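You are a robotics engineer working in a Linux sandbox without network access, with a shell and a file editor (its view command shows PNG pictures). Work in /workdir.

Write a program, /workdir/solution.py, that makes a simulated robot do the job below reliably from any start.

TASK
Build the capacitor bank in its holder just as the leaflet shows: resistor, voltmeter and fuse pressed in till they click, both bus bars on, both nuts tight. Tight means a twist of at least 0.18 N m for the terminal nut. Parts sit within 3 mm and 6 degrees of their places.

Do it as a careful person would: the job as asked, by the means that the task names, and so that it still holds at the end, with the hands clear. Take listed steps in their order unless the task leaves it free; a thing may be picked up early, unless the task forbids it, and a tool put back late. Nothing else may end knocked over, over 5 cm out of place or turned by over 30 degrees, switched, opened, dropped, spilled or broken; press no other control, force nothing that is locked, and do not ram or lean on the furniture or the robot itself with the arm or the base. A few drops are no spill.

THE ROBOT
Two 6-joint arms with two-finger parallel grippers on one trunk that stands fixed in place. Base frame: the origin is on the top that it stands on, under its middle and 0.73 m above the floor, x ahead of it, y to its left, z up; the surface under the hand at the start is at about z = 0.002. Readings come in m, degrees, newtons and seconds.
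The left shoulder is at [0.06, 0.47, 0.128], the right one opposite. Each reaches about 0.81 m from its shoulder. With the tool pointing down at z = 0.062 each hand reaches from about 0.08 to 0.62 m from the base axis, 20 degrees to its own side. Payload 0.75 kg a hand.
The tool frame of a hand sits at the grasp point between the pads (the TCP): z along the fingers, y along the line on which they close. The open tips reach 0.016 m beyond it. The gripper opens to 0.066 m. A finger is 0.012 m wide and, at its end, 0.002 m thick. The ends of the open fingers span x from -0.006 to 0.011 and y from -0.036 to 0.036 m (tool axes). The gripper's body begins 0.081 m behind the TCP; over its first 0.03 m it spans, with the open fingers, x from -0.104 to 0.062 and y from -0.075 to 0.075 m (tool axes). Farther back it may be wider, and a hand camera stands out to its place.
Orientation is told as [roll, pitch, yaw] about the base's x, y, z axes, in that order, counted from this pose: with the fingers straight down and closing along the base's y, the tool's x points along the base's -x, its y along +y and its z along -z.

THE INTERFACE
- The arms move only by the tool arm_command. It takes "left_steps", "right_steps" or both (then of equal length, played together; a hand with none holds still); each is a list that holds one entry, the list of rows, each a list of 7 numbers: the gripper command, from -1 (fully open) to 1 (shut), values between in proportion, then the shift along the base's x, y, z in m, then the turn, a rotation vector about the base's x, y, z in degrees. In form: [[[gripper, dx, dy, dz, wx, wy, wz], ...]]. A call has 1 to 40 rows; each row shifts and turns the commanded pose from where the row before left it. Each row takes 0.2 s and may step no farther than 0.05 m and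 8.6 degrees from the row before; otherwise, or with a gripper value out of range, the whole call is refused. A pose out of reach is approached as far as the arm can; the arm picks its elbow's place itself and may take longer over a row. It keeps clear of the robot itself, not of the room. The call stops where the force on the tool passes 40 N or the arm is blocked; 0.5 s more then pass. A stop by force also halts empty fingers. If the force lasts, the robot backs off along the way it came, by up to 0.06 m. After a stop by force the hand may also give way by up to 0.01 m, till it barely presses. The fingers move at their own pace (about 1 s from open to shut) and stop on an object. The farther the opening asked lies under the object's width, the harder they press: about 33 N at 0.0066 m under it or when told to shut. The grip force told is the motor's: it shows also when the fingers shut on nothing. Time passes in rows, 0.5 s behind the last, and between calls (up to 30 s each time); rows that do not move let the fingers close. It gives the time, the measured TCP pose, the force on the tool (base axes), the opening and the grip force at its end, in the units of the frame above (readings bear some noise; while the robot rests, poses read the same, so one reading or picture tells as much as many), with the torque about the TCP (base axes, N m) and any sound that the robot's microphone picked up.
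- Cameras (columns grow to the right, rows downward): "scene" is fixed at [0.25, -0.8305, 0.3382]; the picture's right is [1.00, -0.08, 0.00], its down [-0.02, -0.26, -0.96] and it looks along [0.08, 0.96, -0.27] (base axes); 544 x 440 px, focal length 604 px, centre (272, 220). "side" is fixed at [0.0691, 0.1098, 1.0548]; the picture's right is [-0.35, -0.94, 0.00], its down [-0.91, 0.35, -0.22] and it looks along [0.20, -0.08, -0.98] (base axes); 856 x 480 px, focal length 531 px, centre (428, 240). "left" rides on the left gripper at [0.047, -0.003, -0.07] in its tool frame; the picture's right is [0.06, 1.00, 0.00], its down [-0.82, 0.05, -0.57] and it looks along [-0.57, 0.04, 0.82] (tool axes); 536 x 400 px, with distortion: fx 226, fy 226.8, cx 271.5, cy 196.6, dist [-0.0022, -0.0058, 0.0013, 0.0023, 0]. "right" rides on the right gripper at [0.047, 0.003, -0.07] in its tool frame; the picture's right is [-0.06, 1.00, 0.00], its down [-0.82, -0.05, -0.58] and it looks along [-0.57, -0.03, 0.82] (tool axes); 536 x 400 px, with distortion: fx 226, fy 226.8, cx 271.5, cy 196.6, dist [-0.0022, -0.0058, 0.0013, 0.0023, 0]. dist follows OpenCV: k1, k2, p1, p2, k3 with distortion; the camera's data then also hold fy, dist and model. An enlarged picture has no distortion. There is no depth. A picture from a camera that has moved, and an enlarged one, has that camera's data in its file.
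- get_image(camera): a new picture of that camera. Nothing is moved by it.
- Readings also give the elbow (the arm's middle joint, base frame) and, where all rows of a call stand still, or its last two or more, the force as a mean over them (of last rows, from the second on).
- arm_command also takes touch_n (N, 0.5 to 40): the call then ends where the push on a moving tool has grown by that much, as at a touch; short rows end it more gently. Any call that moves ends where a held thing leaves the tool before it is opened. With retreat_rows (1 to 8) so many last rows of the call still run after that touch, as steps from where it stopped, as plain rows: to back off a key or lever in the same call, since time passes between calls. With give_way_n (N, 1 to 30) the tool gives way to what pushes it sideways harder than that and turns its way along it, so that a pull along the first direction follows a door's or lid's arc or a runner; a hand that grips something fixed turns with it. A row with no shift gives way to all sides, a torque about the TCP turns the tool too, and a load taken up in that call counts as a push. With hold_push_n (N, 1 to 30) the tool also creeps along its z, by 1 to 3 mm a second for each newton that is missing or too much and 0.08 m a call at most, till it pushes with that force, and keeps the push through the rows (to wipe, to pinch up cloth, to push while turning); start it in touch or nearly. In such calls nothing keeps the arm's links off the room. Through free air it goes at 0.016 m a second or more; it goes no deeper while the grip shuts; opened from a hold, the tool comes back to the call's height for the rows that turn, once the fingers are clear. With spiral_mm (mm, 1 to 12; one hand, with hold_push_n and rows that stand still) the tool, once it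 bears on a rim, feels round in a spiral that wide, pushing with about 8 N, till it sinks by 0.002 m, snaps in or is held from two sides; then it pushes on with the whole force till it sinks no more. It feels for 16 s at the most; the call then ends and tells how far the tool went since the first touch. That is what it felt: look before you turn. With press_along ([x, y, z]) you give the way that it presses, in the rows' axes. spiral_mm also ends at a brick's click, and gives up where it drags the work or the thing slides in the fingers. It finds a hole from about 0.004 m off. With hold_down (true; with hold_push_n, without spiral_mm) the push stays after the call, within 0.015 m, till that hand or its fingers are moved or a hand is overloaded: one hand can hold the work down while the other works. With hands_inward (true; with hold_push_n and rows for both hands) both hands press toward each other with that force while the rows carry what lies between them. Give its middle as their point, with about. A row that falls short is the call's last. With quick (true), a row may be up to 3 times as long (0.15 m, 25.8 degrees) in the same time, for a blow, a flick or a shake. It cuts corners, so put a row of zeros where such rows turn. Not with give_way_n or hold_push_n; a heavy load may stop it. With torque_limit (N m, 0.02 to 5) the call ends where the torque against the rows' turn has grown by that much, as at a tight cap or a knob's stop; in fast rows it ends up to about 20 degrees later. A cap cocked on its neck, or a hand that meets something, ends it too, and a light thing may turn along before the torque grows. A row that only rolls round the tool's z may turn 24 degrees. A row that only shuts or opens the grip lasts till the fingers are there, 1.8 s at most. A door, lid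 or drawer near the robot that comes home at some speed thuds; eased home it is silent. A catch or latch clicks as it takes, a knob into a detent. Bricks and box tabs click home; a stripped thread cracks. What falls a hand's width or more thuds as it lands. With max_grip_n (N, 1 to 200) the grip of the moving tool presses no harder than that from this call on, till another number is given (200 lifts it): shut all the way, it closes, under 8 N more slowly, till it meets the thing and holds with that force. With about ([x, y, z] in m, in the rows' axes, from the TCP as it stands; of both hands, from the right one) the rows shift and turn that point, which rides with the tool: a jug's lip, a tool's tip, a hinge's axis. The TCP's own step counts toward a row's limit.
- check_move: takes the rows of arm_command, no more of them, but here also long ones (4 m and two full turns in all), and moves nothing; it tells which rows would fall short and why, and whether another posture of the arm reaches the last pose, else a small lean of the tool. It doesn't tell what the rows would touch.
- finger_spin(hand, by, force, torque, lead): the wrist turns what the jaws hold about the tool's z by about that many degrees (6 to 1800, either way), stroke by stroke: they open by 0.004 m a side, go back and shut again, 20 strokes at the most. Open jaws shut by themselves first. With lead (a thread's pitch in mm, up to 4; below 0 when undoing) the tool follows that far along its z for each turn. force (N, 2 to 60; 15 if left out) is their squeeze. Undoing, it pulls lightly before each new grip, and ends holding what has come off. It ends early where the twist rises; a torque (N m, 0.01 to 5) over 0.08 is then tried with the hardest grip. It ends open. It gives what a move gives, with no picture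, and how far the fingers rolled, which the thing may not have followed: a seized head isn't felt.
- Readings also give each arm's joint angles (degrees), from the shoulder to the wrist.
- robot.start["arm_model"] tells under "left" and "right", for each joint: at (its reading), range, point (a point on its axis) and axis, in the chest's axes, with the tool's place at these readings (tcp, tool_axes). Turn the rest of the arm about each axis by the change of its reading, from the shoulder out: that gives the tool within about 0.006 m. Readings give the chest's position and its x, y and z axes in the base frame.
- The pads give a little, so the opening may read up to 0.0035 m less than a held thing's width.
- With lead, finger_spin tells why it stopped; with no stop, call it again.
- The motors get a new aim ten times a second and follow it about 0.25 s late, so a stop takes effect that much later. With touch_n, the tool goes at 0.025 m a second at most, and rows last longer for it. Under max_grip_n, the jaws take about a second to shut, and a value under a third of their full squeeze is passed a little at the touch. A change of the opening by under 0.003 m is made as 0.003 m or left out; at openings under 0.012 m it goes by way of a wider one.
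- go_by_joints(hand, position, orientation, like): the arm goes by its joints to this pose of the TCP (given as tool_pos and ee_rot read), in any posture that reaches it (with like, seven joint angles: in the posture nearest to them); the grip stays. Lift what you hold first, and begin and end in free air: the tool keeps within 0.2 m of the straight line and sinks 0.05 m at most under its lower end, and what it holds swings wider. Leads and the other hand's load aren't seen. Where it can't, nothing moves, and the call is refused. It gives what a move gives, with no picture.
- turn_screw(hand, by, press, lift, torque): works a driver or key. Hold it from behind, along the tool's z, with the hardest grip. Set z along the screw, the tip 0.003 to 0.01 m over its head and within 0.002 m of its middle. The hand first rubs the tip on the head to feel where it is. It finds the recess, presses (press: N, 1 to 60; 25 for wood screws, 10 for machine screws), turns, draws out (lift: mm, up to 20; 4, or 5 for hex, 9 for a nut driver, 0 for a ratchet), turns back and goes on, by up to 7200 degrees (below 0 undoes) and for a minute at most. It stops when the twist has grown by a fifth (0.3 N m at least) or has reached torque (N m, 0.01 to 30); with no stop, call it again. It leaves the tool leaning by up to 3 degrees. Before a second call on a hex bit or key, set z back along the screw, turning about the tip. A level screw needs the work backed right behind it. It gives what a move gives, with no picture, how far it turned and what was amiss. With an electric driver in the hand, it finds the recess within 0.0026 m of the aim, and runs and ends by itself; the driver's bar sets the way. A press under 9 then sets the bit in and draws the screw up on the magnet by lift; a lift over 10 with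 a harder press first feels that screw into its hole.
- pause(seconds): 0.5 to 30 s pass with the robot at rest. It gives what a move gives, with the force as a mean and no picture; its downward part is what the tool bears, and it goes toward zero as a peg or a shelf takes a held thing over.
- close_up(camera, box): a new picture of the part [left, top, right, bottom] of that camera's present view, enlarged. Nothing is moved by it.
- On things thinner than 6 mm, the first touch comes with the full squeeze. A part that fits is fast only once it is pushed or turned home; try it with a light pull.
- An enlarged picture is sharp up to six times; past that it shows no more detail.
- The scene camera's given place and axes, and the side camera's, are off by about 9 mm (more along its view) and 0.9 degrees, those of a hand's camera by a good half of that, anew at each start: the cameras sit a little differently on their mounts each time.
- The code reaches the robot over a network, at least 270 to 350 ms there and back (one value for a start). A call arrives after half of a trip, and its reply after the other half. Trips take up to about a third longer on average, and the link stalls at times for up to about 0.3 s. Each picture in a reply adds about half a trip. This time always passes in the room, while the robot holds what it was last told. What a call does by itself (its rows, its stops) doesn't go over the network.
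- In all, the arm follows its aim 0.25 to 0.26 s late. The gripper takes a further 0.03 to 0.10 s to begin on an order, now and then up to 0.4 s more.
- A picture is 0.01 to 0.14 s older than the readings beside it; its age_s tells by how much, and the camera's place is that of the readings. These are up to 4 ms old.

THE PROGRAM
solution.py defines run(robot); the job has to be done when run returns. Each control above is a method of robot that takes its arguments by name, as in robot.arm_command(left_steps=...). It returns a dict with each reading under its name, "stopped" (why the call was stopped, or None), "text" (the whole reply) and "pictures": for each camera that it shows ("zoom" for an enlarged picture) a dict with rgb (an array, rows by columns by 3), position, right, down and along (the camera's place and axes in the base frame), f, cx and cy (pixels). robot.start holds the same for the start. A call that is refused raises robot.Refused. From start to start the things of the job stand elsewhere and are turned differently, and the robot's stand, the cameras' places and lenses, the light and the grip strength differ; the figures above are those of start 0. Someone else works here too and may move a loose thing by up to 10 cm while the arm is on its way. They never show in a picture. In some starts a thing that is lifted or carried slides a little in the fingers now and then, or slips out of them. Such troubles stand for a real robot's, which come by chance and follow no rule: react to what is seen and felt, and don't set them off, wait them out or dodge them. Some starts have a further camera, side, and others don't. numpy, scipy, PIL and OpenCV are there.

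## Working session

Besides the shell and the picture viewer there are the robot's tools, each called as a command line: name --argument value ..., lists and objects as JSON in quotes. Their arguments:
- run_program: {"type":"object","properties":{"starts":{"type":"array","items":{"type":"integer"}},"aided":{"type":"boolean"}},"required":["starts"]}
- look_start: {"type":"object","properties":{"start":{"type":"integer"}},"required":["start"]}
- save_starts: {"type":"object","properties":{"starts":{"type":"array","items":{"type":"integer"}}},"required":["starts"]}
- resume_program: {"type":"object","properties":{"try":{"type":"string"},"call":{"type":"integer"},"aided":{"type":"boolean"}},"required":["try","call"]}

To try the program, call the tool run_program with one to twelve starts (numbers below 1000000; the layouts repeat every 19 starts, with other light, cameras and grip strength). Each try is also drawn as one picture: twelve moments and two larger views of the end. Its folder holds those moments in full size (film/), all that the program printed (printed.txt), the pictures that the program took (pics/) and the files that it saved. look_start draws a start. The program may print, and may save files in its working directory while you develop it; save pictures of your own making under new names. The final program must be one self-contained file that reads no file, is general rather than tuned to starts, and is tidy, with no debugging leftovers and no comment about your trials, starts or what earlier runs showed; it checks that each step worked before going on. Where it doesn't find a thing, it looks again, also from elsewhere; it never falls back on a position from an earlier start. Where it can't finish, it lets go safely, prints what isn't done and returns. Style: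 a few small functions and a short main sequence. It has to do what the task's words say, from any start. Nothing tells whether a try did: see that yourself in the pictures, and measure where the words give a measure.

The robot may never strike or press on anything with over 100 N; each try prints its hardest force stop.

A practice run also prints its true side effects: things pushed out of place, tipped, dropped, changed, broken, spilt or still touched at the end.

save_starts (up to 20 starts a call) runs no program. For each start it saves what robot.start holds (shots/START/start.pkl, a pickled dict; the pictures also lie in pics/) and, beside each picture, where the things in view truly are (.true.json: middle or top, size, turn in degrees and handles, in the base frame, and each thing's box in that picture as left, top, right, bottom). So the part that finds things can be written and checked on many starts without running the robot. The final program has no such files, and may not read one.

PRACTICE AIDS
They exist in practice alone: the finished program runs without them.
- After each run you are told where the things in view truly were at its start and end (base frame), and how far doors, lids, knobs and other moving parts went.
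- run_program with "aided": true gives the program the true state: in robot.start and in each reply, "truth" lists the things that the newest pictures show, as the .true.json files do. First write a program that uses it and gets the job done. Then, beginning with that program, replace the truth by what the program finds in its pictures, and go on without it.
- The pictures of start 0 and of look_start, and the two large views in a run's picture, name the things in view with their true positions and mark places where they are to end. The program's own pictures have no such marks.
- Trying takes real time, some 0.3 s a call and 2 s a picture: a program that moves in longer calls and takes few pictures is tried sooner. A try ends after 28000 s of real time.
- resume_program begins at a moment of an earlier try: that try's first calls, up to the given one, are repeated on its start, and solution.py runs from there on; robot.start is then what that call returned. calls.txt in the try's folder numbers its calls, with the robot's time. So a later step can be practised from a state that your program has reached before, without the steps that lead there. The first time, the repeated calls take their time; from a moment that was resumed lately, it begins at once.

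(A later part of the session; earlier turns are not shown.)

```bash
cd /workdir && cat src/s6_bench.py src/s7_planner.py
```

```text
# ---------------------------------------------------------------- the parts, their places and what stands in the way

PAD_TIP = np.array([3.3, 0, 16.7]) * MM
LEAFLET_FOOT = 0.515
ROUND = range(0, 360, 15)
UPRIGHT, ON_SIDE, UPSIDE_DOWN, OTHER_SIDE = spin("x", (0, 90, 180, 270))
ON_END, ABOUT_FACE = spin("y", 90), spin("z", 180)


class Kind:
    """A kind of part. Lengths are given in mm.

    pinches: (point, frame whose y is the closing line, width); passes: how far the fingertips may pass the point;
    places: (x, y, z, yaw) in the holder; entry: how deep it goes into or onto its place; flips: motions after which
    it looks much the same; rests: how it is laid out on a table; tumbles: how else it may lie after a fall.
    """

    def __init__(self, name, pinches, passes, places, entry, flips, rests, tumbles, any_yaw=False, pad=PAD_TIP):
        self.name, self.shape, self.entry, self.any_yaw = name, SHAPES[name], entry * MM, any_yaw
        self.places = [flat(x * MM, y * MM, z * MM, yaw) for x, y, z, yaw in places]
        self.rests, self.tumbles = rests, tumbles
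        options = [(pose(np.array(point) * MM) @ frame @ spin("y", pitch) @ DOWN @ pose((0, 0, depth * MM) - pad),
                    width * MM, 1 - depth / max(passes))
                   for (point, frame, width), pitch, depth in itertools.product(pinches, range(-180, 180, 10), passes)]
        self.grasps, self.widths, self.shallow = map(np.array, zip(*options))
        low, high = self.shape.corners.min(0), self.shape.corners.max(0)
        self.middle, self.size = (low + high) / 2, high - low
        self.bounds, self.foot = lattice(low, high, 0.03), lattice(low, high * (1, 1, 0) + low * (0, 0, 1), 0.3)
        self.surround = lattice(low - 0.008, high + 0.008, 0.1)
        self.lookalikes = pose(self.middle * (1, 0, 1)) @ np.array([UPRIGHT, *flips]) @ pose(-self.middle * (1, 0, 1))
        self.paint, self.is_long = self.shape.solids[0][0], self.size[0] > 0.1
        self.level = 0.004 if self.is_long else np.ptp(carry(rests[-1], self.shape.corners)[:, 2]) / 2 + 0.003

    def resting(self, rest, point, yaws):
        """The poses of the part when it rests this way up, with its middle over a point of a level surface."""
        poses = spin("z", yaws) @ rest
        poses[:, :3, 3] += point - carry(poses, self.middle) * (1, 1, 0)
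        return raised(poses, point[2] - carry(poses[0], self.shape.corners)[:, 2].min())


def from_the_top(tools):
    """Whether a hand comes from above and closes along the level."""
    return (tools[..., 2, 2] < -0.48) & (np.abs(tools[..., 2, 1]) < 0.2)


def around(point, widths, frame=UPRIGHT):
    return [(point, frame @ spin("z", yaw), width) for yaw, width in widths.items()]


def bar_kind(name, place):
    pinches = around((-27, 0, 16), {0: 12, 90: 28, 180: 12, 270: 28})
    flips = [pose((x * MM, 0, 0)) @ turn for x in (0, -54, 54) for turn in (UPRIGHT, ABOUT_FACE)][1:]
    return Kind(name, pinches, (7, 3), [place], 11.7, flips, [UPRIGHT], [ON_SIDE, OTHER_SIDE])


KINDS = {kind.name: kind for kind in [
    Kind("resistor", around((0, 0, 14.5), {0: 15, 90: 50, 180: 15, 270: 50})
         + around((0, 0, 11), {0: 22, 180: 22}, ON_SIDE), (0.5, 3, 5), [(-85, FRONT_ROW, 0, 0)], 6.7,
         [spin(axis, 180) for axis in "yzx"], [UPRIGHT, ON_SIDE], [ON_END]),
    Kind("voltmeter", around((0, 0, 15), {0: 26, 90: 48, 180: 26, 270: 48})
         + around((0, 0, 12.3), {0: 24.5, 180: 24.5}, ON_SIDE), (3, 5.5), [(0, FRONT_ROW, 0, 0)], 6.7,
         [ABOUT_FACE], [UPRIGHT], [ON_SIDE, UPSIDE_DOWN, OTHER_SIDE, ON_END]),
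    Kind("fuse", around((0, 0, 21), dict.fromkeys(ROUND, 18)), (2.5, 6), [(85, FRONT_ROW, 0, 0)], 11.8,
         [UPSIDE_DOWN], [UPRIGHT, ON_SIDE], [], any_yaw=True),
    Kind("can", around((0, 0, 42), dict.fromkeys(ROUND, 40)), (8,), [(x, 0, 0, 0) for x in RINGS], 14,
         [*spin("z", range(10, 360, 10)), *(pose((0, 0, -10.5 * MM)) @ UPSIDE_DOWN @ spin("z", ROUND))],
         [UPRIGHT], [ON_END, OTHER_SIDE]),
    bar_kind("black bar", (-27, -10, 63.3, 0)),
    bar_kind("red bar", (27, 10, 63.3, 180)),
    Kind("nut", around((0, 0, 11.5), dict.fromkeys(ROUND, 27.5)), (1.5, 6),
         [(*at, 66.3, 0) for at in POSTS.values()], 8.7, [], [UPRIGHT], [ON_SIDE, UPSIDE_DOWN], any_yaw=True,
         pad=PAD_TIP * (0, 1, 1)),
]}


def levelled(T):
    """The pose, turned about its origin so that one of its axes is upright, if that axis nearly is."""
    axis = np.abs(T[2, :3]).argmax()
    turn = np.cross(T[:3, axis] * np.sign(T[2, axis]), (0, 0, 1))
    return pose(T[:3, 3]) @ pose(turn=turn * (norm(turn) < 8 * DEG)) @ pose(-T[:3, 3]) @ T


class Part:
    """pose: where it last stood; held: its pose in the tool's frame, while in a hand; place: the one it fills."""

    def __init__(self, kind, T):
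        self.kind, self.pose, self.held, self.place = kind, T, None, None
        self.is_touched = False

    @property
    def middle(self):
        return carry(self.pose, self.kind.middle)

    @property
    def is_upright(self):
        return self.pose[2, 2] > 0.9

    @property
    def bottom(self):
        return carry(self.pose, self.kind.shape.corners)[:, 2].min()


def hand_points(opening):
    """Points on the fingers, then on the gripper's rail, camera, bracket and wrist, in the tool's frame."""
    finger = [(x, y, 16.7 - back) for back in (0, 8, 17, 27, 39, 51)
              for x in (-3 - 0.45 * back, 3.3, 9.6 + 0.32 * back) for y in (0, 2.5 + 0.42 * back)]
    finger = np.array(finger) * MM + (0, opening / 2, 0)
    return np.vstack([finger, finger * (1, -1, 1), HAND_BODY])


HAND_BODY = np.vstack([lattice((-24, -75, -68), (24, 75, -68), 30), lattice((42, -10, -64), (55, 10, -64), 20),
                       lattice((63, -10, -76), (63, 10, -76), 20), lattice((-96, -24, -86), (-56, 24, -86), 25),
                       lattice((-106, -24, -106), (-106, 24, -106), 25),
                       lathe([(52, z) for z in range(-110, -281, -34)], angles=np.arange(0, 360, 30))]) * MM


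def distances(points, block):
    """How far the points lie outside a block: (pose, half size, whether it is round about its z)."""
    T, half, is_round = block
    over = np.abs(carry(inv(T), points)) - half
    if is_round:
        over = np.stack([norm(over[..., :2] + half[:2]) - half[0], over[..., 2]], -1)
    return norm(np.maximum(over, 0)) + np.minimum(over.max(-1), 0)


def blocks(scene):
    return [(T @ pose(middle), half, is_round) for shape, T in scene for middle, half, is_round in shape.blocks]


def slab(foot, low, high):
    """The room of a leaflet whose foot runs along y at this x and which leans back."""
    middle = pose((foot, (low + high) / 2, 0)) @ spin("y", 28) @ pose((0.1, 0, 0.1))
    return middle, np.array([0.1, (high - low) / 2, 0.21]), False


class Bench:
    """What is known of the table: the holder, the parts, and the room that belongs to other things.

    lost: where a part was last seen; is_upset: a part may have fallen; mishaps: poses of the tool that went wrong.
    """

    def __init__(self, arms, holder):
        self.arms, self.holder, self.parts = arms, holder, []
        self.lost, self.is_upset, self.mishaps, self.failed_looks = None, False, [], []

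    def missing(self):
        return [kind for kind in KINDS.values() if sum(part.kind is kind for part in self.parts) < len(kind.places)]

    def loose(self, kind):
        return [part for part in self.parts if part.kind is kind and part.place is None]

    def forget(self, part):
        self.parts = [other for other in self.parts if other is not part]
        self.lost = part.middle

    def note(self, part):
        self.parts.append(part)
        self.lost = self.lost if self.missing() else None
        return part

    def mishaps_with(self, part):
        return sum(norm(tool[:3, 3] - part.middle) < 0.04 for tool in self.mishaps)

    def loose_near(self, point):
        return [part for part in self.parts
                if part.place is None and norm(carry(part.pose, part.kind.bounds) - point).min() < 0.18]

    def is_own(self, points):
        """Whether these points lie on the stretch of the table that belongs to this job."""
        return np.abs(points[..., 1] - self.holder[1, 3] - 0.04) < 0.41

    def floor(self, point):
        """The height of the table or of the holder's plate under this point."""
        x, y, _ = carry(inv(self.holder), point) / MM
        return PLATE_TOP if abs(x) < 155 and -82 < y < 38 else MM

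    def scene(self, without=None):
        return [(HOLDER, self.holder)] + [(p.kind.shape, p.pose) for p in self.parts if p is not without]

    def obstacles(self, without=None):
        y, low, high = self.holder[1, 3], -0.8, 0.8
        for depth, beside, _ in (point for part in self.parts for point in carry(part.pose, part.kind.bounds)):
            if depth > LEAFLET_FOOT + 0.015 and abs(beside - y) > 0.15:
                low, high = (low, min(high, beside - 0.04)) if beside > y else (max(low, beside + 0.04), high)
        fixed = [slab(LEAFLET_FOOT, low, high), slab(0.39, y + 0.42, 1), slab(LEAFLET_FOOT, -1, y - 0.38),
                 (pose((0.3, y + 0.75, 0)), np.array([0.3, 0.25, 0.1]), False),
                 (pose((0.4, y - 0.63, 0)), np.array([0.2, 0.25, 0.04]), False),
                 (np.eye(4), np.array([0.055, 0.055, 1]), True)]
        fixed += [(pose((0.06, side * 0.47, 0)), np.array([0.095, 0.095, 0.17]), True) for side in (-1, 1)]
        return fixed + blocks(self.scene(without))

    def free_places(self, kind):
        taken = [part.place for part in self.parts if part.kind is kind]
        return {k: self.holder @ T for k, T in enumerate(kind.places) if k not in taken}

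    def entered_place(self, part):
        """The free place in or on which the part already stands, if any."""
        kind = part.kind
        for k, goal in self.free_places(kind).items():
            off = twist(inv(goal) @ part.pose)
            tilt = np.arccos(min(goal[:3, 2] @ part.pose[:3, 2], 1)) if kind.any_yaw else norm(off[3:])
            if norm(off[:2]) < 0.005 and abs(off[2]) < kind.entry + 0.004 and tilt < 10 * DEG:
                return k


def clearance(points, obstacles, floor=-1.0, most=0.04):
    """The least distance of each set of points (last but one axis) from the obstacles that rise above the floor."""
    cloud = points.reshape(-1, 3).T.copy()
    least, low, high = np.full(cloud.shape[1], most), cloud.min(1) - most, cloud.max(1) + most
    for block in obstacles:
        middle, extent = block[0][:3, 3], np.abs(block[0][:3, :3]) @ block[1]
        if middle[2] + extent[2] > floor + MM and np.all((middle + extent > low) & (middle - extent < high)):
            near = np.flatnonzero(cloud[2] < middle[2] + extent[2] + most)
            for axis in (1, 0):
                near = near[np.abs(cloud[axis][near] - middle[axis]) < extent[axis] + most]
            least[near] = np.minimum(least[near], distances(cloud[:, near].T, block))
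    return least.reshape(points.shape[:-1]).min(-1)


# ---------------------------------------------------------------- choosing arms, grasps and stops on the way

DRAWN_BACK = pose((0, 0, -0.045))


def approach_opening(width):
    return np.minimum(width + 0.016, FULL_OPENING)


def grasp_costs(bench, kind, T, floor, obstacles, fitting):
    """For each arm and grasp, how awkward it is to hold a part at this pose; fitting: it is being put in its place."""
    arms, tools = bench.arms, T @ kind.grasps
    lean = np.arccos(np.clip(-tools[:, 2, 2], -1, 1)) / DEG
    costs = np.full((len(arms), len(tools)), np.inf)
    is_screwing = fitting and kind.name == "nut"
    usable = from_the_top(tools) & ((lean < 3) & (kind.shallow == 0) if is_screwing else lean < 90 - 45 * fitting)
    for width in np.unique(kind.widths[usable]):
        chosen = np.flatnonzero(usable & (kind.widths == width))
        hand = hand_points(width + 0.008 if fitting else approach_opening(width))
        points = carry(tools[chosen], np.vstack([hand + share * DRAWN_BACK[:3, 3] for share in (1, 0.5, 0)]))
        heights = points[..., 2] - floor
        cost = 5 * np.exp(-clearance(points, obstacles, floor) / (4 * MM)) + 0.5 * kind.shallow[chosen]
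        cost += (lean[chosen] / (25 if fitting else 45)) ** 2 + 0.3 * (width > 0.045)
        cost += (2 + 2 * fitting) * (kind.is_long and width > 0.02)
        cost += np.exp((1.5 * MM - heights.min(1).clip(-0.01)) / (0.5 * MM))
        cost += np.exp((0.012 - heights[:, -len(HAND_BODY):].min(1)) / 0.005)
        for mishap in bench.mishaps:
            cost += 0.6 * np.exp(-norm(twist(inv(mishap) @ tools[chosen]) / np.repeat((0.03, 25 * DEG), 3)) ** 2)
        for own, arm in zip(costs, arms):
            joints = joints_for(arm.shoulder, raised(tools[chosen], 0.025))
            margins = arm.margins(joints) / (2.5, 5, 7, 8, 4, 8)
            margins[:, 4] = np.minimum(margins[:, 4], (joints[:, 4] - 20) / 10)
            own[chosen] = 3 * is_screwing * (joints[:, 5] > -30)
            own[chosen] += np.where(margins.min(1) > 0.4, cost + 2 * np.exp(-margins.clip(0)).sum(1), np.inf)
    return costs


def stops(bench, part, obstacles):
    """Roomy poses on the table between the arms at which a part can be set down to be taken anew."""
    kind, mat_edge = part.kind, bench.holder[0, 3] - 0.166
    rests = [UPRIGHT] + [levelled(part.pose)] * (not part.is_upright) + [ON_SIDE] * int(part.pose[2, 2] < -0.9)
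    for x, y in itertools.product((0.15, 0.245), (-0.1, 0, 0.1)):
        spots = lattice((x - 0.03, y - 0.04, 0), (x + 0.03, y + 0.04, 0), 0.011)
        dislike = 0.2 * norm(spots - (x, y, 0)) + 0.02 * (np.abs(spots[:, 0] - mat_edge) < 0.02)
        for turned in np.vstack([kind.resting(rest, (0, 0, MM), range(0, 360, 30)) for rest in rests]):
            room = clearance(spots[:, None] + carry(turned, kind.bounds), obstacles, 0.002, 0.03)
            best = np.argmax(room - dislike)
            if room[best] > 0.01:
                yield pose(spots[best]) @ turned


STOP_COST = 1.5
Move = collections.namedtuple("Move", "cost part arm grasp width goal place")


def plan(bench, part):
    """The first move of the easiest way to bring the part to a free place; place is None for a stop on the table."""
    kind, obstacles, entered = part.kind, bench.obstacles(part), bench.entered_place(part)
    goals = [(T @ spin("z", yaw), k) for k, T in bench.free_places(kind).items()
             for yaw in (ROUND if kind.any_yaw else [0])]
    if entered is not None:
        goals = [min(goals, key=lambda goal: (goal[1] != entered, norm(twist(inv(goal[0]) @ part.pose)[3:])))]
    taking = grasp_costs(bench, kind, part.pose, part.bottom, obstacles, False)
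    totals = np.array([grasp_costs(bench, kind, T, T[2, 3] + 0.0067 * (kind.name != "nut"), obstacles, True)
                       for T, _ in goals])
    if entered is None and (taking + totals).min() > STOP_COST + 1:
        places = list(stops(bench, part, obstacles))
        costs = np.array([grasp_costs(bench, kind, T, MM, obstacles, False) for T in places])
        costs = costs.reshape(-1, *taking.shape)
        direct = onward = totals.min(0)
        for _ in range(4):
            via = costs + (costs + onward).min((1, 2), keepdims=True) + STOP_COST
            onward = np.minimum(direct, via.min(0, initial=np.inf))
        goals, totals = goals + [(T, None) for T in places], np.concatenate([totals, via])
    totals = totals + taking
    goal, arm, grasp = np.unravel_index(totals.argmin(), totals.shape)
    return Move(totals.min(), part, bench.arms[arm], kind.grasps[grasp], kind.widths[grasp], *goals[goal])
```

```bash
cd /workdir && cat src/s8_finder.py
```

```text
# ---------------------------------------------------------------- finding the parts

ON_TABLE = [4 * MM] * 3 + [2.5 * DEG] * 3
SEEN = 0.55


def evidence(colours, paint):
    """How much each colour looks like this paint."""
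    if paint == "black":
        return -colours[..., 2] - 0.5 * norm(colours[..., :2])
    a, b = PAINT_FEATURES[paint][:2] / norm(PAINT_FEATURES[paint][:2])
    return colours[..., :2] @ (a, b) - 1.5 * np.abs(colours[..., :2] @ (-b, a))


def has_its_colour(view, kind, T, scene, leeway=28):
    """Whether the picture has the part's main hue, to within so many degrees, where the part should be."""
    pixels = view.project(carry(T, lattice(kind.middle - kind.size / 2, kind.middle + kind.size / 2, 0.004)))
    paints, _, owners = view.cast(pixels, [(kind.shape, T)] + scene)
    pixels = pixels[(paints == kind.paint) & (owners == 0) & view.inside(pixels)]
    if kind.paint == "black" or not len(pixels):
        return len(pixels) > 0
    colour = sample(view.features, pixels).mean((0, 1))
    return norm(colour[:2]) > 0.035 and abs(wrapped(heading(colour) - heading(PAINT_FEATURES[kind.paint]))) < leeway


def uncovered(view, scene):
    """Which pixels show none of the known things, the holder's plate and rings apart."""
    mask = np.ones(view.rgb.shape[:2], np.uint8)
    for shape, T in scene:
        for paint, corners, _ in shape.solids:
            if paint not in ("plate", "wall", "rim"):
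                cv2.fillConvexPoly(mask, cv2.convexHull(view.project(carry(T, corners)).astype(np.int32)), 0)
    return cv2.erode(mask, np.ones((5, 5), np.uint8))


def spots(view, kind, scene, allowed, most):
    """Where on the table patches of the part's paint and size stand out: (point, yaws to try)."""
    step = 2 * MM
    colours, seen, places = from_above(view, kind.level, step)
    seen *= cv2.remap(uncovered(view, scene), view.project(places).astype(np.float32), None, cv2.INTER_NEAREST)
    length, width = kind.size[:2] / step
    like = np.where(seen > 0, evidence(colours, kind.paint), -1).astype(np.float32)
    like = cv2.morphologyEx(like, cv2.MORPH_CLOSE, np.ones((int(0.8 * width) | 1,) * 2, np.uint8))
    like = cv2.morphologyEx(like + 2 - 2 * seen, cv2.MORPH_TOPHAT, np.ones((int(width + 16) | 1,) * 2, np.uint8))
    like = 0.15 * np.tanh(like / 0.15) * seen
    best, turns = np.zeros_like(like), np.zeros_like(like)
    cells = np.stack(np.meshgrid(*[np.arange(-int(length / 2) - 4, int(length / 2) + 5)] * 2, 0, indexing="ij"), -1)
    for yaw in range(0, 180, 3) if kind.is_long else [0]:
        x, y, _ = np.abs(np.moveaxis(carry(spin("z", -yaw), cells[:, :, 0]), -1, 0))
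        core = (x < length / 2) & (y < width / 2) if kind.is_long else np.hypot(x, y) < (length + width) / 4
        flank = cv2.dilate(core.astype(np.uint8), np.ones((7, 7), np.uint8)) > core
        match = cv2.filter2D(like, -1, core / core.sum() - 0.5 * flank / flank.sum(), borderType=cv2.BORDER_CONSTANT)
        best, turns = np.maximum(best, match), np.where(match > best, yaw, turns)
    steep = view.camera[2, 3] > 0.7 * norm(places[..., :2] - view.camera[:2, 3])
    best *= allowed(places) & steep
    for _ in range(most):
        cell = np.unravel_index(best.argmax(), best.shape)
        if best[cell] > 0.02:
            yield places[cell], turns[cell] + np.array([0, 180]) if kind.is_long else ROUND
        best[norm(places - places[cell]) < 0.012 + kind.size[0] / 2] = 0


def likest(view, kind, guesses, scene, reach):
    """These poses, each shifted by up to reach (m) to explain the colours best, with their correlations, best first."""
    corners = [view.project(carry(T, kind.shape.corners)) for T in guesses]
    middle = carry(guesses[0], kind.middle)
    per_mm = view.scale(middle) * MM
    cell = max(1, per_mm * (1.5 if kind.is_long or kind.name == "can" else 0.7))
    low = np.min(corners, (0, 1)) - 7 * per_mm
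    mask = np.zeros((((np.max(corners, (0, 1)) + 7 * per_mm - low) / cell).astype(int) + 1)[::-1], np.uint8)
    cv2.fillConvexPoly(mask, cv2.convexHull(((np.vstack(corners) - low) / cell).astype(np.int32)), 1)
    mask = cv2.dilate(mask, np.ones((int(10 * per_mm / cell) | 1,) * 2, np.uint8))
    pixels = np.argwhere(mask)[:, ::-1] * cell + low
    inside = view.inside(pixels)
    free = uncovered(view, scene)[tuple(pixels[inside].astype(int).T[::-1])] > 0
    if free.sum() < 0.5 * len(pixels):
        return [(guesses[0], 0.0)]
    pixels = pixels[inside][free]
    steps = np.arange(-round(reach / MM * per_mm / cell), round(reach / MM * per_mm / cell) + 1) * cell
    shifts = np.array(list(itertools.product(steps, steps)))
    seen = sample(view.features, pixels + shifts[:, None])
    paints = np.array([view.cast(pixels, [(kind.shape, T)])[0] for T in guesses])
    drawn = np.tile(np.median(seen[len(shifts) // 2][(paints == "").mean(0) > 0.5], 0), paints.shape + (1,))
    for paint in {solid[0] for solid in kind.shape.solids}:
        drawn[paints == paint] = PAINT_FEATURES[paint]
    seen, drawn = ((a - a.mean(1, keepdims=True)).reshape(len(a), -1) for a in (seen, drawn))
    match = (drawn @ seen.T) / (norm(drawn)[:, None] * norm(seen) + 1e-9)
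    moves = view.on_level(view.project(middle) + shifts[match.argmax(1)], middle[2]) - middle
    return [(pose(moves[k]) @ guesses[k], match[k].max()) for k in np.argsort(-match.max(1), kind="stable")]


def guess_pose(bench, view, kind, point, yaws, scene):
    """How a part of this kind may lie near the point: poses and their correlations, best first."""
    point = np.r_[point[:2], bench.floor(point)]
    guesses = np.vstack([kind.resting(rest, point, yaws[:1] if kind.any_yaw and abs(rest[2, 2]) > 0.9 else yaws)
                         for rest in kind.rests + kind.tumbles * bench.is_upset])
    return likest(view, kind, guesses, scene, 0.005 + 0.2 * min(kind.size[0], 0.05))


def lettering(view, T, scene):
    """How well the resistor's words show on its top at this pose: below 0 if it is blank, 0 if it is out of sight."""
    top = lattice((-20, -5, 22), (20, 5, 22), 0.5)
    inked = (np.abs(top[:, 1]) < 2.2) & (np.searchsorted(np.ravel(LETTERING), top[:, 0]) % 2 == 1)
    pixels, eye = view.project(carry(T, top * MM)), carry(inv(T), view.camera[:3, 3]) - top.mean(0) * MM
    if eye[2] < 0.3 * norm(eye) or view.cast(pixels, [(SHAPES["resistor"], T)] + scene)[2].any():
        return 0
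    paleness = sample(view.features, pixels)[:, 0, 0]
    return paleness[inked].mean() - paleness[~inked].mean() - 0.03


def settle(view, kind, T, scene, reach=0.01):
    """A part that rests at about this pose, fitted to the picture: its pose and found share."""
    T, share = locate(view, kind.shape, levelled(T), pose(carry(T, kind.middle)), reach, 3 if kind.is_long else 20,
                      ON_TABLE, scene)
    if kind.name == "resistor":
        T = max(T @ kind.lookalikes, key=lambda turned: lettering(view, turned, scene))
    return T, share


def likeliest(view, kind, guesses, scene, reach=0.01):
    """Of these (pose, merit), the best when the found share of its outline is added: pose, merit and share."""
    fits = [(*settle(view, kind, T, scene, reach), match) for T, match in guesses]
    T, share, match = max(fits, key=lambda found: found[1] + found[2])
    return T, match, share


def viewpoint(bench, kind, T):
    """An arm and its joint angles for a clear, slanting look at a part: at a bar's side, or at a lying can's end."""
    middle, tilts = carry(T, kind.middle), np.array([-35, -20, 0, 35])
    backs = np.array([pose((-0.015, 0, -0.125 / np.cos(tilt * DEG))) for tilt in tilts])
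    tools = (pose(middle) @ spin("z", ROUND)[:, None] @ spin("y", tilts) @ DOWN @ backs).reshape(-1, 4, 4)
    eyes = carry(tools, bench.arms[0].mount[:3, 3])
    sights = (eyes - middle) / norm(eyes - middle)[:, None]
    cost = np.abs(np.arccos(sights[:, 2]) - 0.35)
    if kind.is_long or kind.name == "resistor":
        cost = 5 * (0.45 - np.abs(np.cross(sights, T[:3, 0])[:, 2])).clip(0) - np.abs(tools[:, :3, 1] @ T[:3, 0])
    elif kind.name == "can" and abs(T[2, 2]) < 0.5:
        cost = 5 * (0.55 - np.abs(sights @ T[:3, 2])).clip(0)
    obstacles = bench.obstacles()
    sight_lines = middle + sights[:, None] * np.arange(0.02, 0.12, 0.01)[:, None]
    cost += 2 * np.exp(-clearance(sight_lines, obstacles).clip(-0.005) / 0.01)
    cost += 10 * np.exp(-clearance(carry(tools, hand_points(FULL_OPENING)), obstacles) / 0.008)
    cost += sum(np.exp(-norm(eyes - eye) / 0.04) for eye in bench.failed_looks)
    options = []
    for arm in bench.arms:
        joints = joints_for(arm.shoulder, tools)
        effort = np.abs(joints - arm.joints).max(1) / 300 + 0.3 * is_parked(arm)
        options += zip(np.where(arm.margins(joints).min(1) > 0, cost + effort, np.inf), [arm] * len(tools), joints)
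    return min(options, key=lambda option: option[0])


def close_look(bench, kind, T):
    """A picture of what lies at this pose, taken from near by, and the known things that may hide it."""
    cost, arm, joints = viewpoint(bench, kind, T)
    if cost > 8:
        raise Trouble(f"the {kind.name} cannot be seen from near by")
    travel(bench, arm, joints, hand_points(arm.open_to(FULL_OPENING)))
    around_it = carry(T, kind.middle) + lattice(-np.ones(3), np.ones(3), 2) * (0.012 + kind.size.max() / 2)
    return arm.view(around_it), bench.scene() + [arm.fingers()]


def examine(bench, kind, T):
    """Take a close look at what may be a part, and return it if it is one."""
    view, scene = close_look(bench, kind, T)
    middle, turns = carry(T, kind.middle), heading(T[:, 0]) + np.array(ROUND)
    near = spots(view, kind, scene, lambda p: norm(p - middle) < 0.13, 1) if kind.is_long else [(middle, turns)]
    for point, yaws in near:
        guesses = guess_pose(bench, view, kind, point, yaws, scene)[:1 + 5 * bench.is_upset]
        T = likeliest(view, kind, guesses, scene, max(0.01, 0.6 * kind.size.min()))[0]
        lookalikes = likest(view, kind, T @ kind.lookalikes, scene, 0.001)
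        T, match, share = likeliest(view, kind, lookalikes if kind.is_long else lookalikes[:1], scene)
        if share > max(0.7, 1.2 - match) and has_its_colour(view, kind, T, scene, 28 if bench.is_own(point) else 13):
            return Part(kind, T)
    bench.failed_looks.append(view.camera[:3, 3])


def place_seen(bench, view, goal, others):
    """Where this picture shows a place of the holder."""
    holder, share, _ = fit([view], HOLDER, bench.holder, [2 * MM] * 3 + [0.5 * DEG] * 3, 0.003, others)
    return holder @ inv(bench.holder) @ goal if share > 0.5 else goal


def look_into(bench, kind, goal):
    """Look whether a part stands in or on this place; notes and returns it if so."""
    view, scene = close_look(bench, kind, goal)
    seen = place_seen(bench, view, goal, scene[1:] + [(kind.shape, goal)])
    guesses = [(seen, 0.05), (raised(seen, 0.7 * kind.entry), 0)]
    guesses += [(seen @ flip, 0) for flip in kind.lookalikes[1:] if kind.is_long]
    T, _, share = likeliest(view, kind, guesses, scene)
    if share > SEEN and has_its_colour(view, kind, T, scene):
        return bench.note(Part(kind, goal @ inv(seen) @ T))
    bench.failed_looks.append(view.camera[:3, 3])


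def overlook(bench, arm, joints):
    """A wide picture from there, and the fingers in it."""
    travel(bench, arm, joints, hand_points(arm.open_to(FULL_OPENING)))
    return arm.view(), arm.fingers()


def glimpses(bench, kind, views, radius):
    """Poses at which these pictures may show a part of this kind, the likeliest first.

    Beyond the job's own stretch of the table, only this radius around the place of a lost part counts.
    """
    def allowed(places):
        x, y = places[..., 0], places[..., 1] - bench.holder[1, 3]
        strayed = bench.lost is not None and norm((places - bench.lost)[..., :2]) < radius
        return (x > 0.03) & (x < np.where(np.abs(y) < 0.11, LEAFLET_FOOT, 0.6)) & (bench.is_own(places) | strayed)

    found = []
    for view, fingers in views:
        scene = bench.scene() + [fingers]
        for point, yaws in spots(view, kind, scene, allowed, 2 + len(kind.places)):
            T, match = guess_pose(bench, view, kind, point, yaws, scene)[0]
            T, share, _ = fit([view], kind.shape, T, ON_TABLE, 0.004, scene)
            if match + share > 1 and match > 0.3:
                found.append((match + share + bench.is_own(point), T))
    return [T for _, T in sorted(found, key=lambda f: -f[0])]


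def searches(bench):
    """Rounds of looks: first around the place where a part was lost, then over the whole table in several ways."""
    def over(x, y, roll=0):
        arm = bench.arms[int(y < 0)]
        return arm, arm.reachable(flat(x, y, 0.27, roll) @ DOWN)

    if bench.lost is not None:
        arm = bench.arms[int(bench.lost[1] < 0)]
        yield [(arm, aimed(arm, bench.lost * (1, 1, 0), 0.27, 0, 0, roll)) for roll in (-45, 45)]
    for rows in (((0.11, 0.2), (0.28, 0.2), (0.44, 0.18)), ((0.44, 0.3), (0.36, 0.06), (0.2, 0.08), (0.22, 0.36))):
        yield [over(x, side * y) for side in (1, -1) for x, y in rows[::side]]
    yield [over(x, side * y, -side * 90) for side in (1, -1) for x in (0.18, 0.4) for y in (0.04, 0.2, 0.38)]


def identify(bench, kind, T):
    """Note the part that lies at about this pose, if there is one; a fallen one gets a second look."""
    with contextlib.suppress(Trouble):
        part = examine(bench, kind, T)
        if part and bench.is_upset and not part.is_upright:
            part = examine(bench, kind, part.pose) or part
        if part:
            bench.note(part)


def search_views(bench, kind, views, radius):
    """Examine what these pictures suggest, till no part of this kind is missing."""
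    tried = []
    for T in glimpses(bench, kind, views, radius):
        middle = carry(T, kind.middle)
        known = [distances(middle, block) < 0.003 for block in blocks(bench.scene()[1:])]
        if kind in bench.missing() and not any(known + [norm(middle - point) < 0.015 for point in tried]):
            tried.append(middle)
            identify(bench, kind, T)


def find_parts(bench):
    """Look till every part is known, or every way of looking has been tried."""
    for kind in bench.missing():
        for goal in bench.free_places(kind).values():
            if bench.lost is not None and norm((carry(goal, kind.middle) - bench.lost)[:2]) < 0.025:
                look_into(bench, kind, goal)
    for count, looks in enumerate(searches(bench)):
        views = [overlook(bench, arm, joints) for arm, joints in looks if bench.missing()]
        for kind in sorted(bench.missing(), key=lambda kind: -kind.size.max()):
            search_views(bench, kind, views, 0.13 + 0.08 * count)
    bench.lost = None
```

```bash
cd /workdir && cat src/s9_handling.py src/s1_shapes.py
```

```text
# ---------------------------------------------------------------- picking up, carrying and setting down

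TRAVEL_HEIGHT = 0.105
IN_HAND = np.array([(3 * MM, MM, 3 * MM), (2 * DEG, 4 * DEG, 2 * DEG)])
TIPS = PAD_TIP + lattice((-0.004, -0.01, 0), (0.004, 0.01, 0), 0.02)


class Lost(Trouble):
    """The part is not where it should be."""


def aloft(arm, tool, points):
    """Joint angles over this pose at which all these points of the tool are at the height for travel."""
    for _ in range(2):
        tool = raised(tool, max(TRAVEL_HEIGHT - carry(tool, points)[:, 2].min(), 0))
        joints = arm.reachable(tool)
        tool = tool_at(arm.shoulder, joints)
    return joints


def travel(bench, arm, end, points, without=None):
    """Go up, then over to these joint angles on the first way that keeps these points of the tool clear."""
    def room(way):
        joints = np.vstack([np.linspace(a, b, 12) for a, b in zip(way, way[1:])])
        return clearance(carry(tool_at(arm.shoulder, joints), points), obstacles, most=0.015).min()

    park(bench.arms[arm is bench.arms[0]])
    start, obstacles = aloft(arm, arm.tool, points), bench.obstacles(without)
    higher = [arm.reachable(raised(tool_at(arm.shoulder, joints), 0.04)) for joints in (start, end)]
    ways = [[start, end], [start, *higher, end]]
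    for x, y in ((0.28, 0.15), (0.24, 0.25), (0.3, 0.05)):
        turning = arm.reachable(pose((x, y * np.sign(arm.shoulder[1]), 0.18)) @ DOWN)
        ways.append([start, np.r_[turning[:5], start[5] + turning[0] - start[0]].clip(*arm.limits),
                     np.r_[turning[:5], end[5] + turning[0] - end[0]].clip(*arm.limits), end])
    arm.follow(max(ways, key=room), pace=0.03)


def come_down(arm, target, points, height):
    """Go to this height over the target, ending with a sinking elbow and the shoulder at rest."""
    arm.follow([arm.reachable(raised(target, height + 0.018)), arm.poised(target, points, height + 0.007),
                arm.poised(target, points, height)], rest=1, pace=0.012)
    arm.relax(slice(2))


def close_in(arm, target, points, height, within):
    """Go in short steps to this height over the target, till the points are lined up with it."""
    short = 0
    for _ in range(9):
        beside, over = arm.miss(target, points)
        if short > 0.013 or -2 * MM < over - height < 1.5 * MM and beside < within:
            break
        short = max(short + arm.trim(raised(target, max(min(over, height), over - 0.004, height - MM)), points), 0)
    beside, over = arm.miss(target, points)
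    if beside > 0.005 or over > height + 0.005:
        raise Trouble("something is in the hand's way")


def push(arm, target, points, effort, step):
    """Sink toward the target and past it till it clicks, or the hand has fallen short by the effort (m) in all."""
    clicks, short = arm.clicks, 0
    for _ in range(20):
        short = max(short + arm.trim(raised(target, max(arm.miss(target, points)[1] - step, -0.012)), points), 0)
        if short > effort or arm.clicks > clicks or arm.reply["stopped"]:
            break
    arm.relax()
    return arm.clicks > clicks


def look_at(bench, move):
    """Fit the part anew from where the hand is; returns whether it lies about as it was thought to."""
    arm, part, kind = move.arm, move.part, move.part.kind
    T, share = settle(arm.view(carry(part.pose, kind.surround)), kind, part.pose, bench.scene(part) + [arm.fingers()])
    change = twist(pose(-kind.middle) @ inv(part.pose) @ T @ pose(kind.middle))
    is_unchanged = norm(change[:3]) < 0.008 and norm(change[3:]) < 45 * DEG
    if share < SEEN or kind.is_long and not is_unchanged:
        raise Lost(f"the {kind.name} is not where it was")
    part.pose = T
    return is_unchanged


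def confirm(bench, move):
    if not look_at(bench, move):
        raise Trouble(f"the {move.part.kind.name} does not lie as it was thought to")


def grip(move):
    move.part.is_touched = True
    move.arm.set_opening(0)
    if abs(move.arm.opening + 0.001 - move.width) > 0.004:
        raise Lost(f"the fingers missed the {move.part.kind.name}")


def take(bench, move):
    """Look at the part twice on the way down, and grip it. Each mishap at this spot makes the fingers open less."""
    arm, part = move.arm, move.part
    hand = hand_points(arm.open_to(approach_opening(move.width) - 0.003 * min(bench.mishaps_with(part), 3)))
    travel(bench, arm, aloft(arm, part.pose @ move.grasp @ pose((0, 0, -0.07)), hand), hand, part)
    confirm(bench, move)
    arm.follow([arm.reachable(part.pose @ move.grasp @ DRAWN_BACK)])
    confirm(bench, move)
    target = part.pose @ move.grasp
    come_down(arm, target, TIPS, 0.007)
    close_in(arm, target, TIPS, 0, 1.3 * MM)
    grip(move)
    part.held = inv(arm.tool) @ part.pose


def is_holding(move):
    return move.part.held is not None and move.arm.opening > move.width - 0.008


def check_hold(move):
    """See how the part lies in the fingers now; it can slide and turn along their faces."""
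    arm, part, kind = move.arm, move.part, move.part.kind
    if not is_holding(move):
        raise Lost(f"the {kind.name} slipped out of the fingers")
    slid = twist(part.held @ move.grasp) * (1, 0, 1, 0, 1, 0)
    held = pose(slid[:3], slid[3:]) @ inv(move.grasp)
    view, spread = arm.view(carry(arm.tool @ held, kind.surround)), np.sqrt(IN_HAND ** 2 @ held[:3, :3] ** 2).ravel()
    faces = arm.tool @ pose(PAD_TIP / 2) @ ON_SIDE
    T, share = locate(view, kind.shape, arm.tool @ held, faces, 0.009, 20, spread, [arm.fingers()])
    if share < 0.45:
        raise Trouble(f"the {kind.name} is not seen in the hand")
    part.held = inv(arm.tool) @ T


def carry_to(bench, move, goal):
    arm, part = move.arm, move.part
    points = np.vstack([hand_points(arm.opening), carry(part.held, part.kind.bounds)])
    travel(bench, arm, aloft(arm, goal @ inv(part.held), points), points, part)


def bring(bench, move):
    """Lift the part and carry it over its goal, with a look at it before and after."""
    move.arm.follow([move.arm.reachable(raised(move.arm.tool, 0.025))], pace=0.01)
    check_hold(move)
    carry_to(bench, move, move.goal)
    check_hold(move)


def let_go(move):
    """Open the fingers, unless they are shut on nothing, and draw back."""
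    arm, part = move.arm, move.part
    if part.held is not None:
        part.pose, part.held = arm.tool @ part.held, None
    if arm.opening > 0.003:
        arm.set_opening(min(move.width + 0.01, FULL_OPENING))
    arm.follow([arm.reachable(arm.tool @ DRAWN_BACK)], pace=0.012)


def set_down(move, goal):
    arm, part = move.arm, move.part
    target, points = goal @ inv(part.held), carry(part.held, part.kind.bounds)
    come_down(arm, target, points, 0.012)
    close_in(arm, target, points, 0.004, 0.004)
    push(arm, target, points, 0.006, 0.0035)
    let_go(move)


def put_back(bench, move):
    """Lower the part onto the spot that it came from, feeling for the table, since it may have slid far."""
    arm, part = move.arm, move.part
    target, points = part.pose @ inv(part.held), carry(part.held, part.kind.bounds)
    arm.relax()
    if arm.miss(target, points)[0] > 0.025 or arm.miss(target, points)[1] > 0.04:
        carry_to(bench, move, part.pose)
        come_down(arm, target, points, 0.03)
    push(arm, target, points, 0.007, 0.0035)


# ---------------------------------------------------------------- shapes: painted convex solids

PAINTS = {
    "plate": (200, 200, 198), "rim": (235, 235, 233), "wall": (140, 140, 138), "black": (50, 50, 54),
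    "red": (200, 55, 52), "brass": (205, 165, 60), "blue": (35, 60, 165), "green": (60, 160, 90),
    "yellow": (205, 180, 45), "orange": (205, 100, 45), "copper": (200, 125, 65), "white": (220, 220, 222),
    "lid": (65, 65, 68), "key": (165, 170, 180), "glass": (85, 80, 75), "hole": (50, 35, 20),
    "boss": (205, 165, 60), "finger": (45, 43, 42), "any": (175, 185, 180),
}
SHEENS = {"brass": (255, 255, 250), "boss": (255, 255, 250), "copper": (120, 50, 25), "blue": (130, 160, 210)}


def box(x, y, z, bevel=0):
    """Corners of a box with these ranges and bevelled edges."""
    corners = np.array(list(itertools.product(x, y, z)), float)
    inward = np.sign(corners.mean(0) - corners) * bevel
    return np.vstack([corners + inward * (1 - keep) for keep in np.eye(3)])


def lathe(profile, at=(0, 0), angles=np.arange(0, 360, 10)):
    """Corners of an upright round solid with this profile of (radius, height)."""
    return np.array([(at[0] + r * np.cos(a), at[1] + r * np.sin(a), z) for r, z in profile for a in angles * DEG])


def disc(radius, z, at=(0, 0)):
    return lathe([(radius, z - 0.05), (radius, z)], at)


class Shape:
    """Solids, given as (paint, corners in mm), with points along their edges. "any" only hides things."""

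    def __init__(self, solids, spacing=1.5):
        self.solids, edges = [], []
        for paint, corners in solids:
            corners = np.unique(corners.round(6), axis=0) * MM
            hull = ConvexHull(corners)
            normals = hull.equations[:, :3]
            self.solids.append((paint, corners[hull.vertices], np.unique(hull.equations.round(7), axis=0)))
            for i, k in itertools.product(range(len(normals)), range(3)):
                j = hull.neighbors[i, k]
                if paint != "any" and i < j and normals[i] @ normals[j] < 0.9999:
                    a, b = corners[np.delete(hull.simplices[i], k)]
                    count = int(norm(b - a) / (spacing * MM) + 0.7)
                    for t in (np.arange(count) + 0.5) / max(count, 1):
                        edges.append(np.r_[a + t * (b - a), (b - a) / norm(b - a), normals[i], normals[j],
                                           len(self.solids) - 1])
        self.edges = np.array(edges).reshape(-1, 13)
        self.corners = np.vstack([corners for _, corners, _ in self.solids])
        self.blocks = [((c.max(0) + c.min(0)) / 2, np.ptp(c, axis=0) / 2, len(c) > 30) for _, c, _ in self.solids
                       if np.ptp(c[:, 2]) > 1.5 * MM]


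def socket(x, length, width):
    """The four walls of a socket in the holder's front row."""
    ranges = [((x - length, x + length), sorted((FRONT_ROW + s * width, FRONT_ROW + s * (width - 3.2))))
              for s in (-1, 1)]
    ranges += [(sorted((x + s * length, x + s * (length - 3.2))), (FRONT_ROW - width, FRONT_ROW + width))
               for s in (-1, 1)]
    return [("black", box(xs, ys, (0, 6.7))) for xs, ys in ranges]


def holder_shape():
    solids = [("plate", box((-155, 155), (-82, 38.1), (-5, 0), 1))] + socket(-85, 28.6, 11.1) + socket(0, 27.6, 16.6)
    solids += [("black", lathe([(12.8, 0), (12.8, 11.8)], (85, FRONT_ROW))), ("any", disc(11, 11.9, (85, FRONT_ROW)))]
    for x in RINGS:
        solids += [("wall", lathe([(24.7, 0), (24.7, 14)], (x, 0))), ("rim", disc(24.7, 14.05, (x, 0))),
                   ("wall", disc(21.6, 14.1, (x, 0))), ("any", box((x - 6, x + 6), (-25, -20), (0, 14.2)))]
    for paint, at in POSTS.items():
        solids += [(paint, lathe([(10.5, 0), (8.8, 63.3)], at)),
                   ("brass", lathe([(3.2, 63.3), (3.2, 73.5), (2.2, 75)], at))]
    return Shape(solids, 2)


def can_shape():
    solids = [("blue", lathe([(18.65, 0), (20, 1.5), (20, 60)])), ("lid", disc(18, 60.15)),
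              ("key", box((-3.7, 3.7), (-26, -19), (0, 14.6))), ("any", box((-7.5, 7.5), (-20.3, -18), (14.6, 58)))]
    for paint, at in (("white", (0, -10)), ("red", (0, 10))):
        solids += [(paint, lathe([(7.05, 60), (7.05, 61.25)], at)), ("any", lathe([(5, 60), (5, 63), (2.6, 70.5)], at))]
    return Shape(solids)


def bar_shape(paint):
    solids = [(paint, box((-119, 119), (-7.5, 7.5), (0, 3))), (paint, box((-41, -13), (-6, 6), (3, 27), 1))]
    for x in range(-108, 109, 54):
        solids += [("copper", disc(6.5, 3.1, (x, 0))), ("any", disc(4, 3.2, (x, 0)))]
    return Shape(solids)


def finger_shape(opening, halo=0):
    """Both fingers in the tool's frame; with a halo (mm) they only hide what is behind them."""
    solids = []
    for side in (-1, 1):
        tip = box((-1.6 - halo, 8.2 + halo), (-halo / 2, 1.9 + halo), (16.7 + halo,) * 2)
        root = box((-19.3 - halo, 18.6 + halo), (4.8 - halo / 2, 23.7 + halo), (-34.3, -34.3))
        for paint, corners in (("any" if halo else "finger", np.vstack([tip, root])),
                               ("any", np.vstack([root, box((-32, 32), (9, 32), (-62, -45))]))):
            solids.append((paint, (corners + (0, opening / 2, 0)) * (1, side, 1)))
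    return Shape(solids)


FRONT_ROW, RINGS, POSTS = -58, (-81, -27, 27, 81), {"black": (-135, -10), "red": (135, 10)}
PLATE_TOP = 0.01
LETTERING = ((-18.5, -11.5), (-9, -3), (1.2, 12.2), (14.6, 18.3))
HOLDER = holder_shape()
SHAPES = {
    "resistor": Shape([("green", box((-25, 25), (-7.6, 7.6), (0, 22), 1.15))]
                      + [("any", box(word, (-2.2, 2.2), (22, 22.05))) for word in LETTERING], 1),
    "voltmeter": Shape([("yellow", box((-24, 24), (-13.05, 13.05), (0, 24.15), 1.2)),
                        ("glass", box((-18.5, 18.5), (-2.7, 9.65), (24, 24.6)))], 1),
    "fuse": Shape([("orange", lathe([(9, 12.5), (9, 30.5), (7.5, 32)])),
                   ("brass", lathe([(7.5, 0), (8.7, 1.2), (8.7, 12.5)]))], 1),
    "can": can_shape(),
    "black bar": bar_shape("black"),
    "red bar": bar_shape("red"),
    "nut": Shape([("brass", lathe([(12.9, 5), (13.85, 6.2), (13.85, 16.6), (12.9, 18)])), ("hole", disc(3.2, 18.05)),
                  ("boss", lathe([(8.1, 0), (8.7, 0.6), (8.7, 5)])), ("hole", disc(3.2, 0))], 1),
}
```

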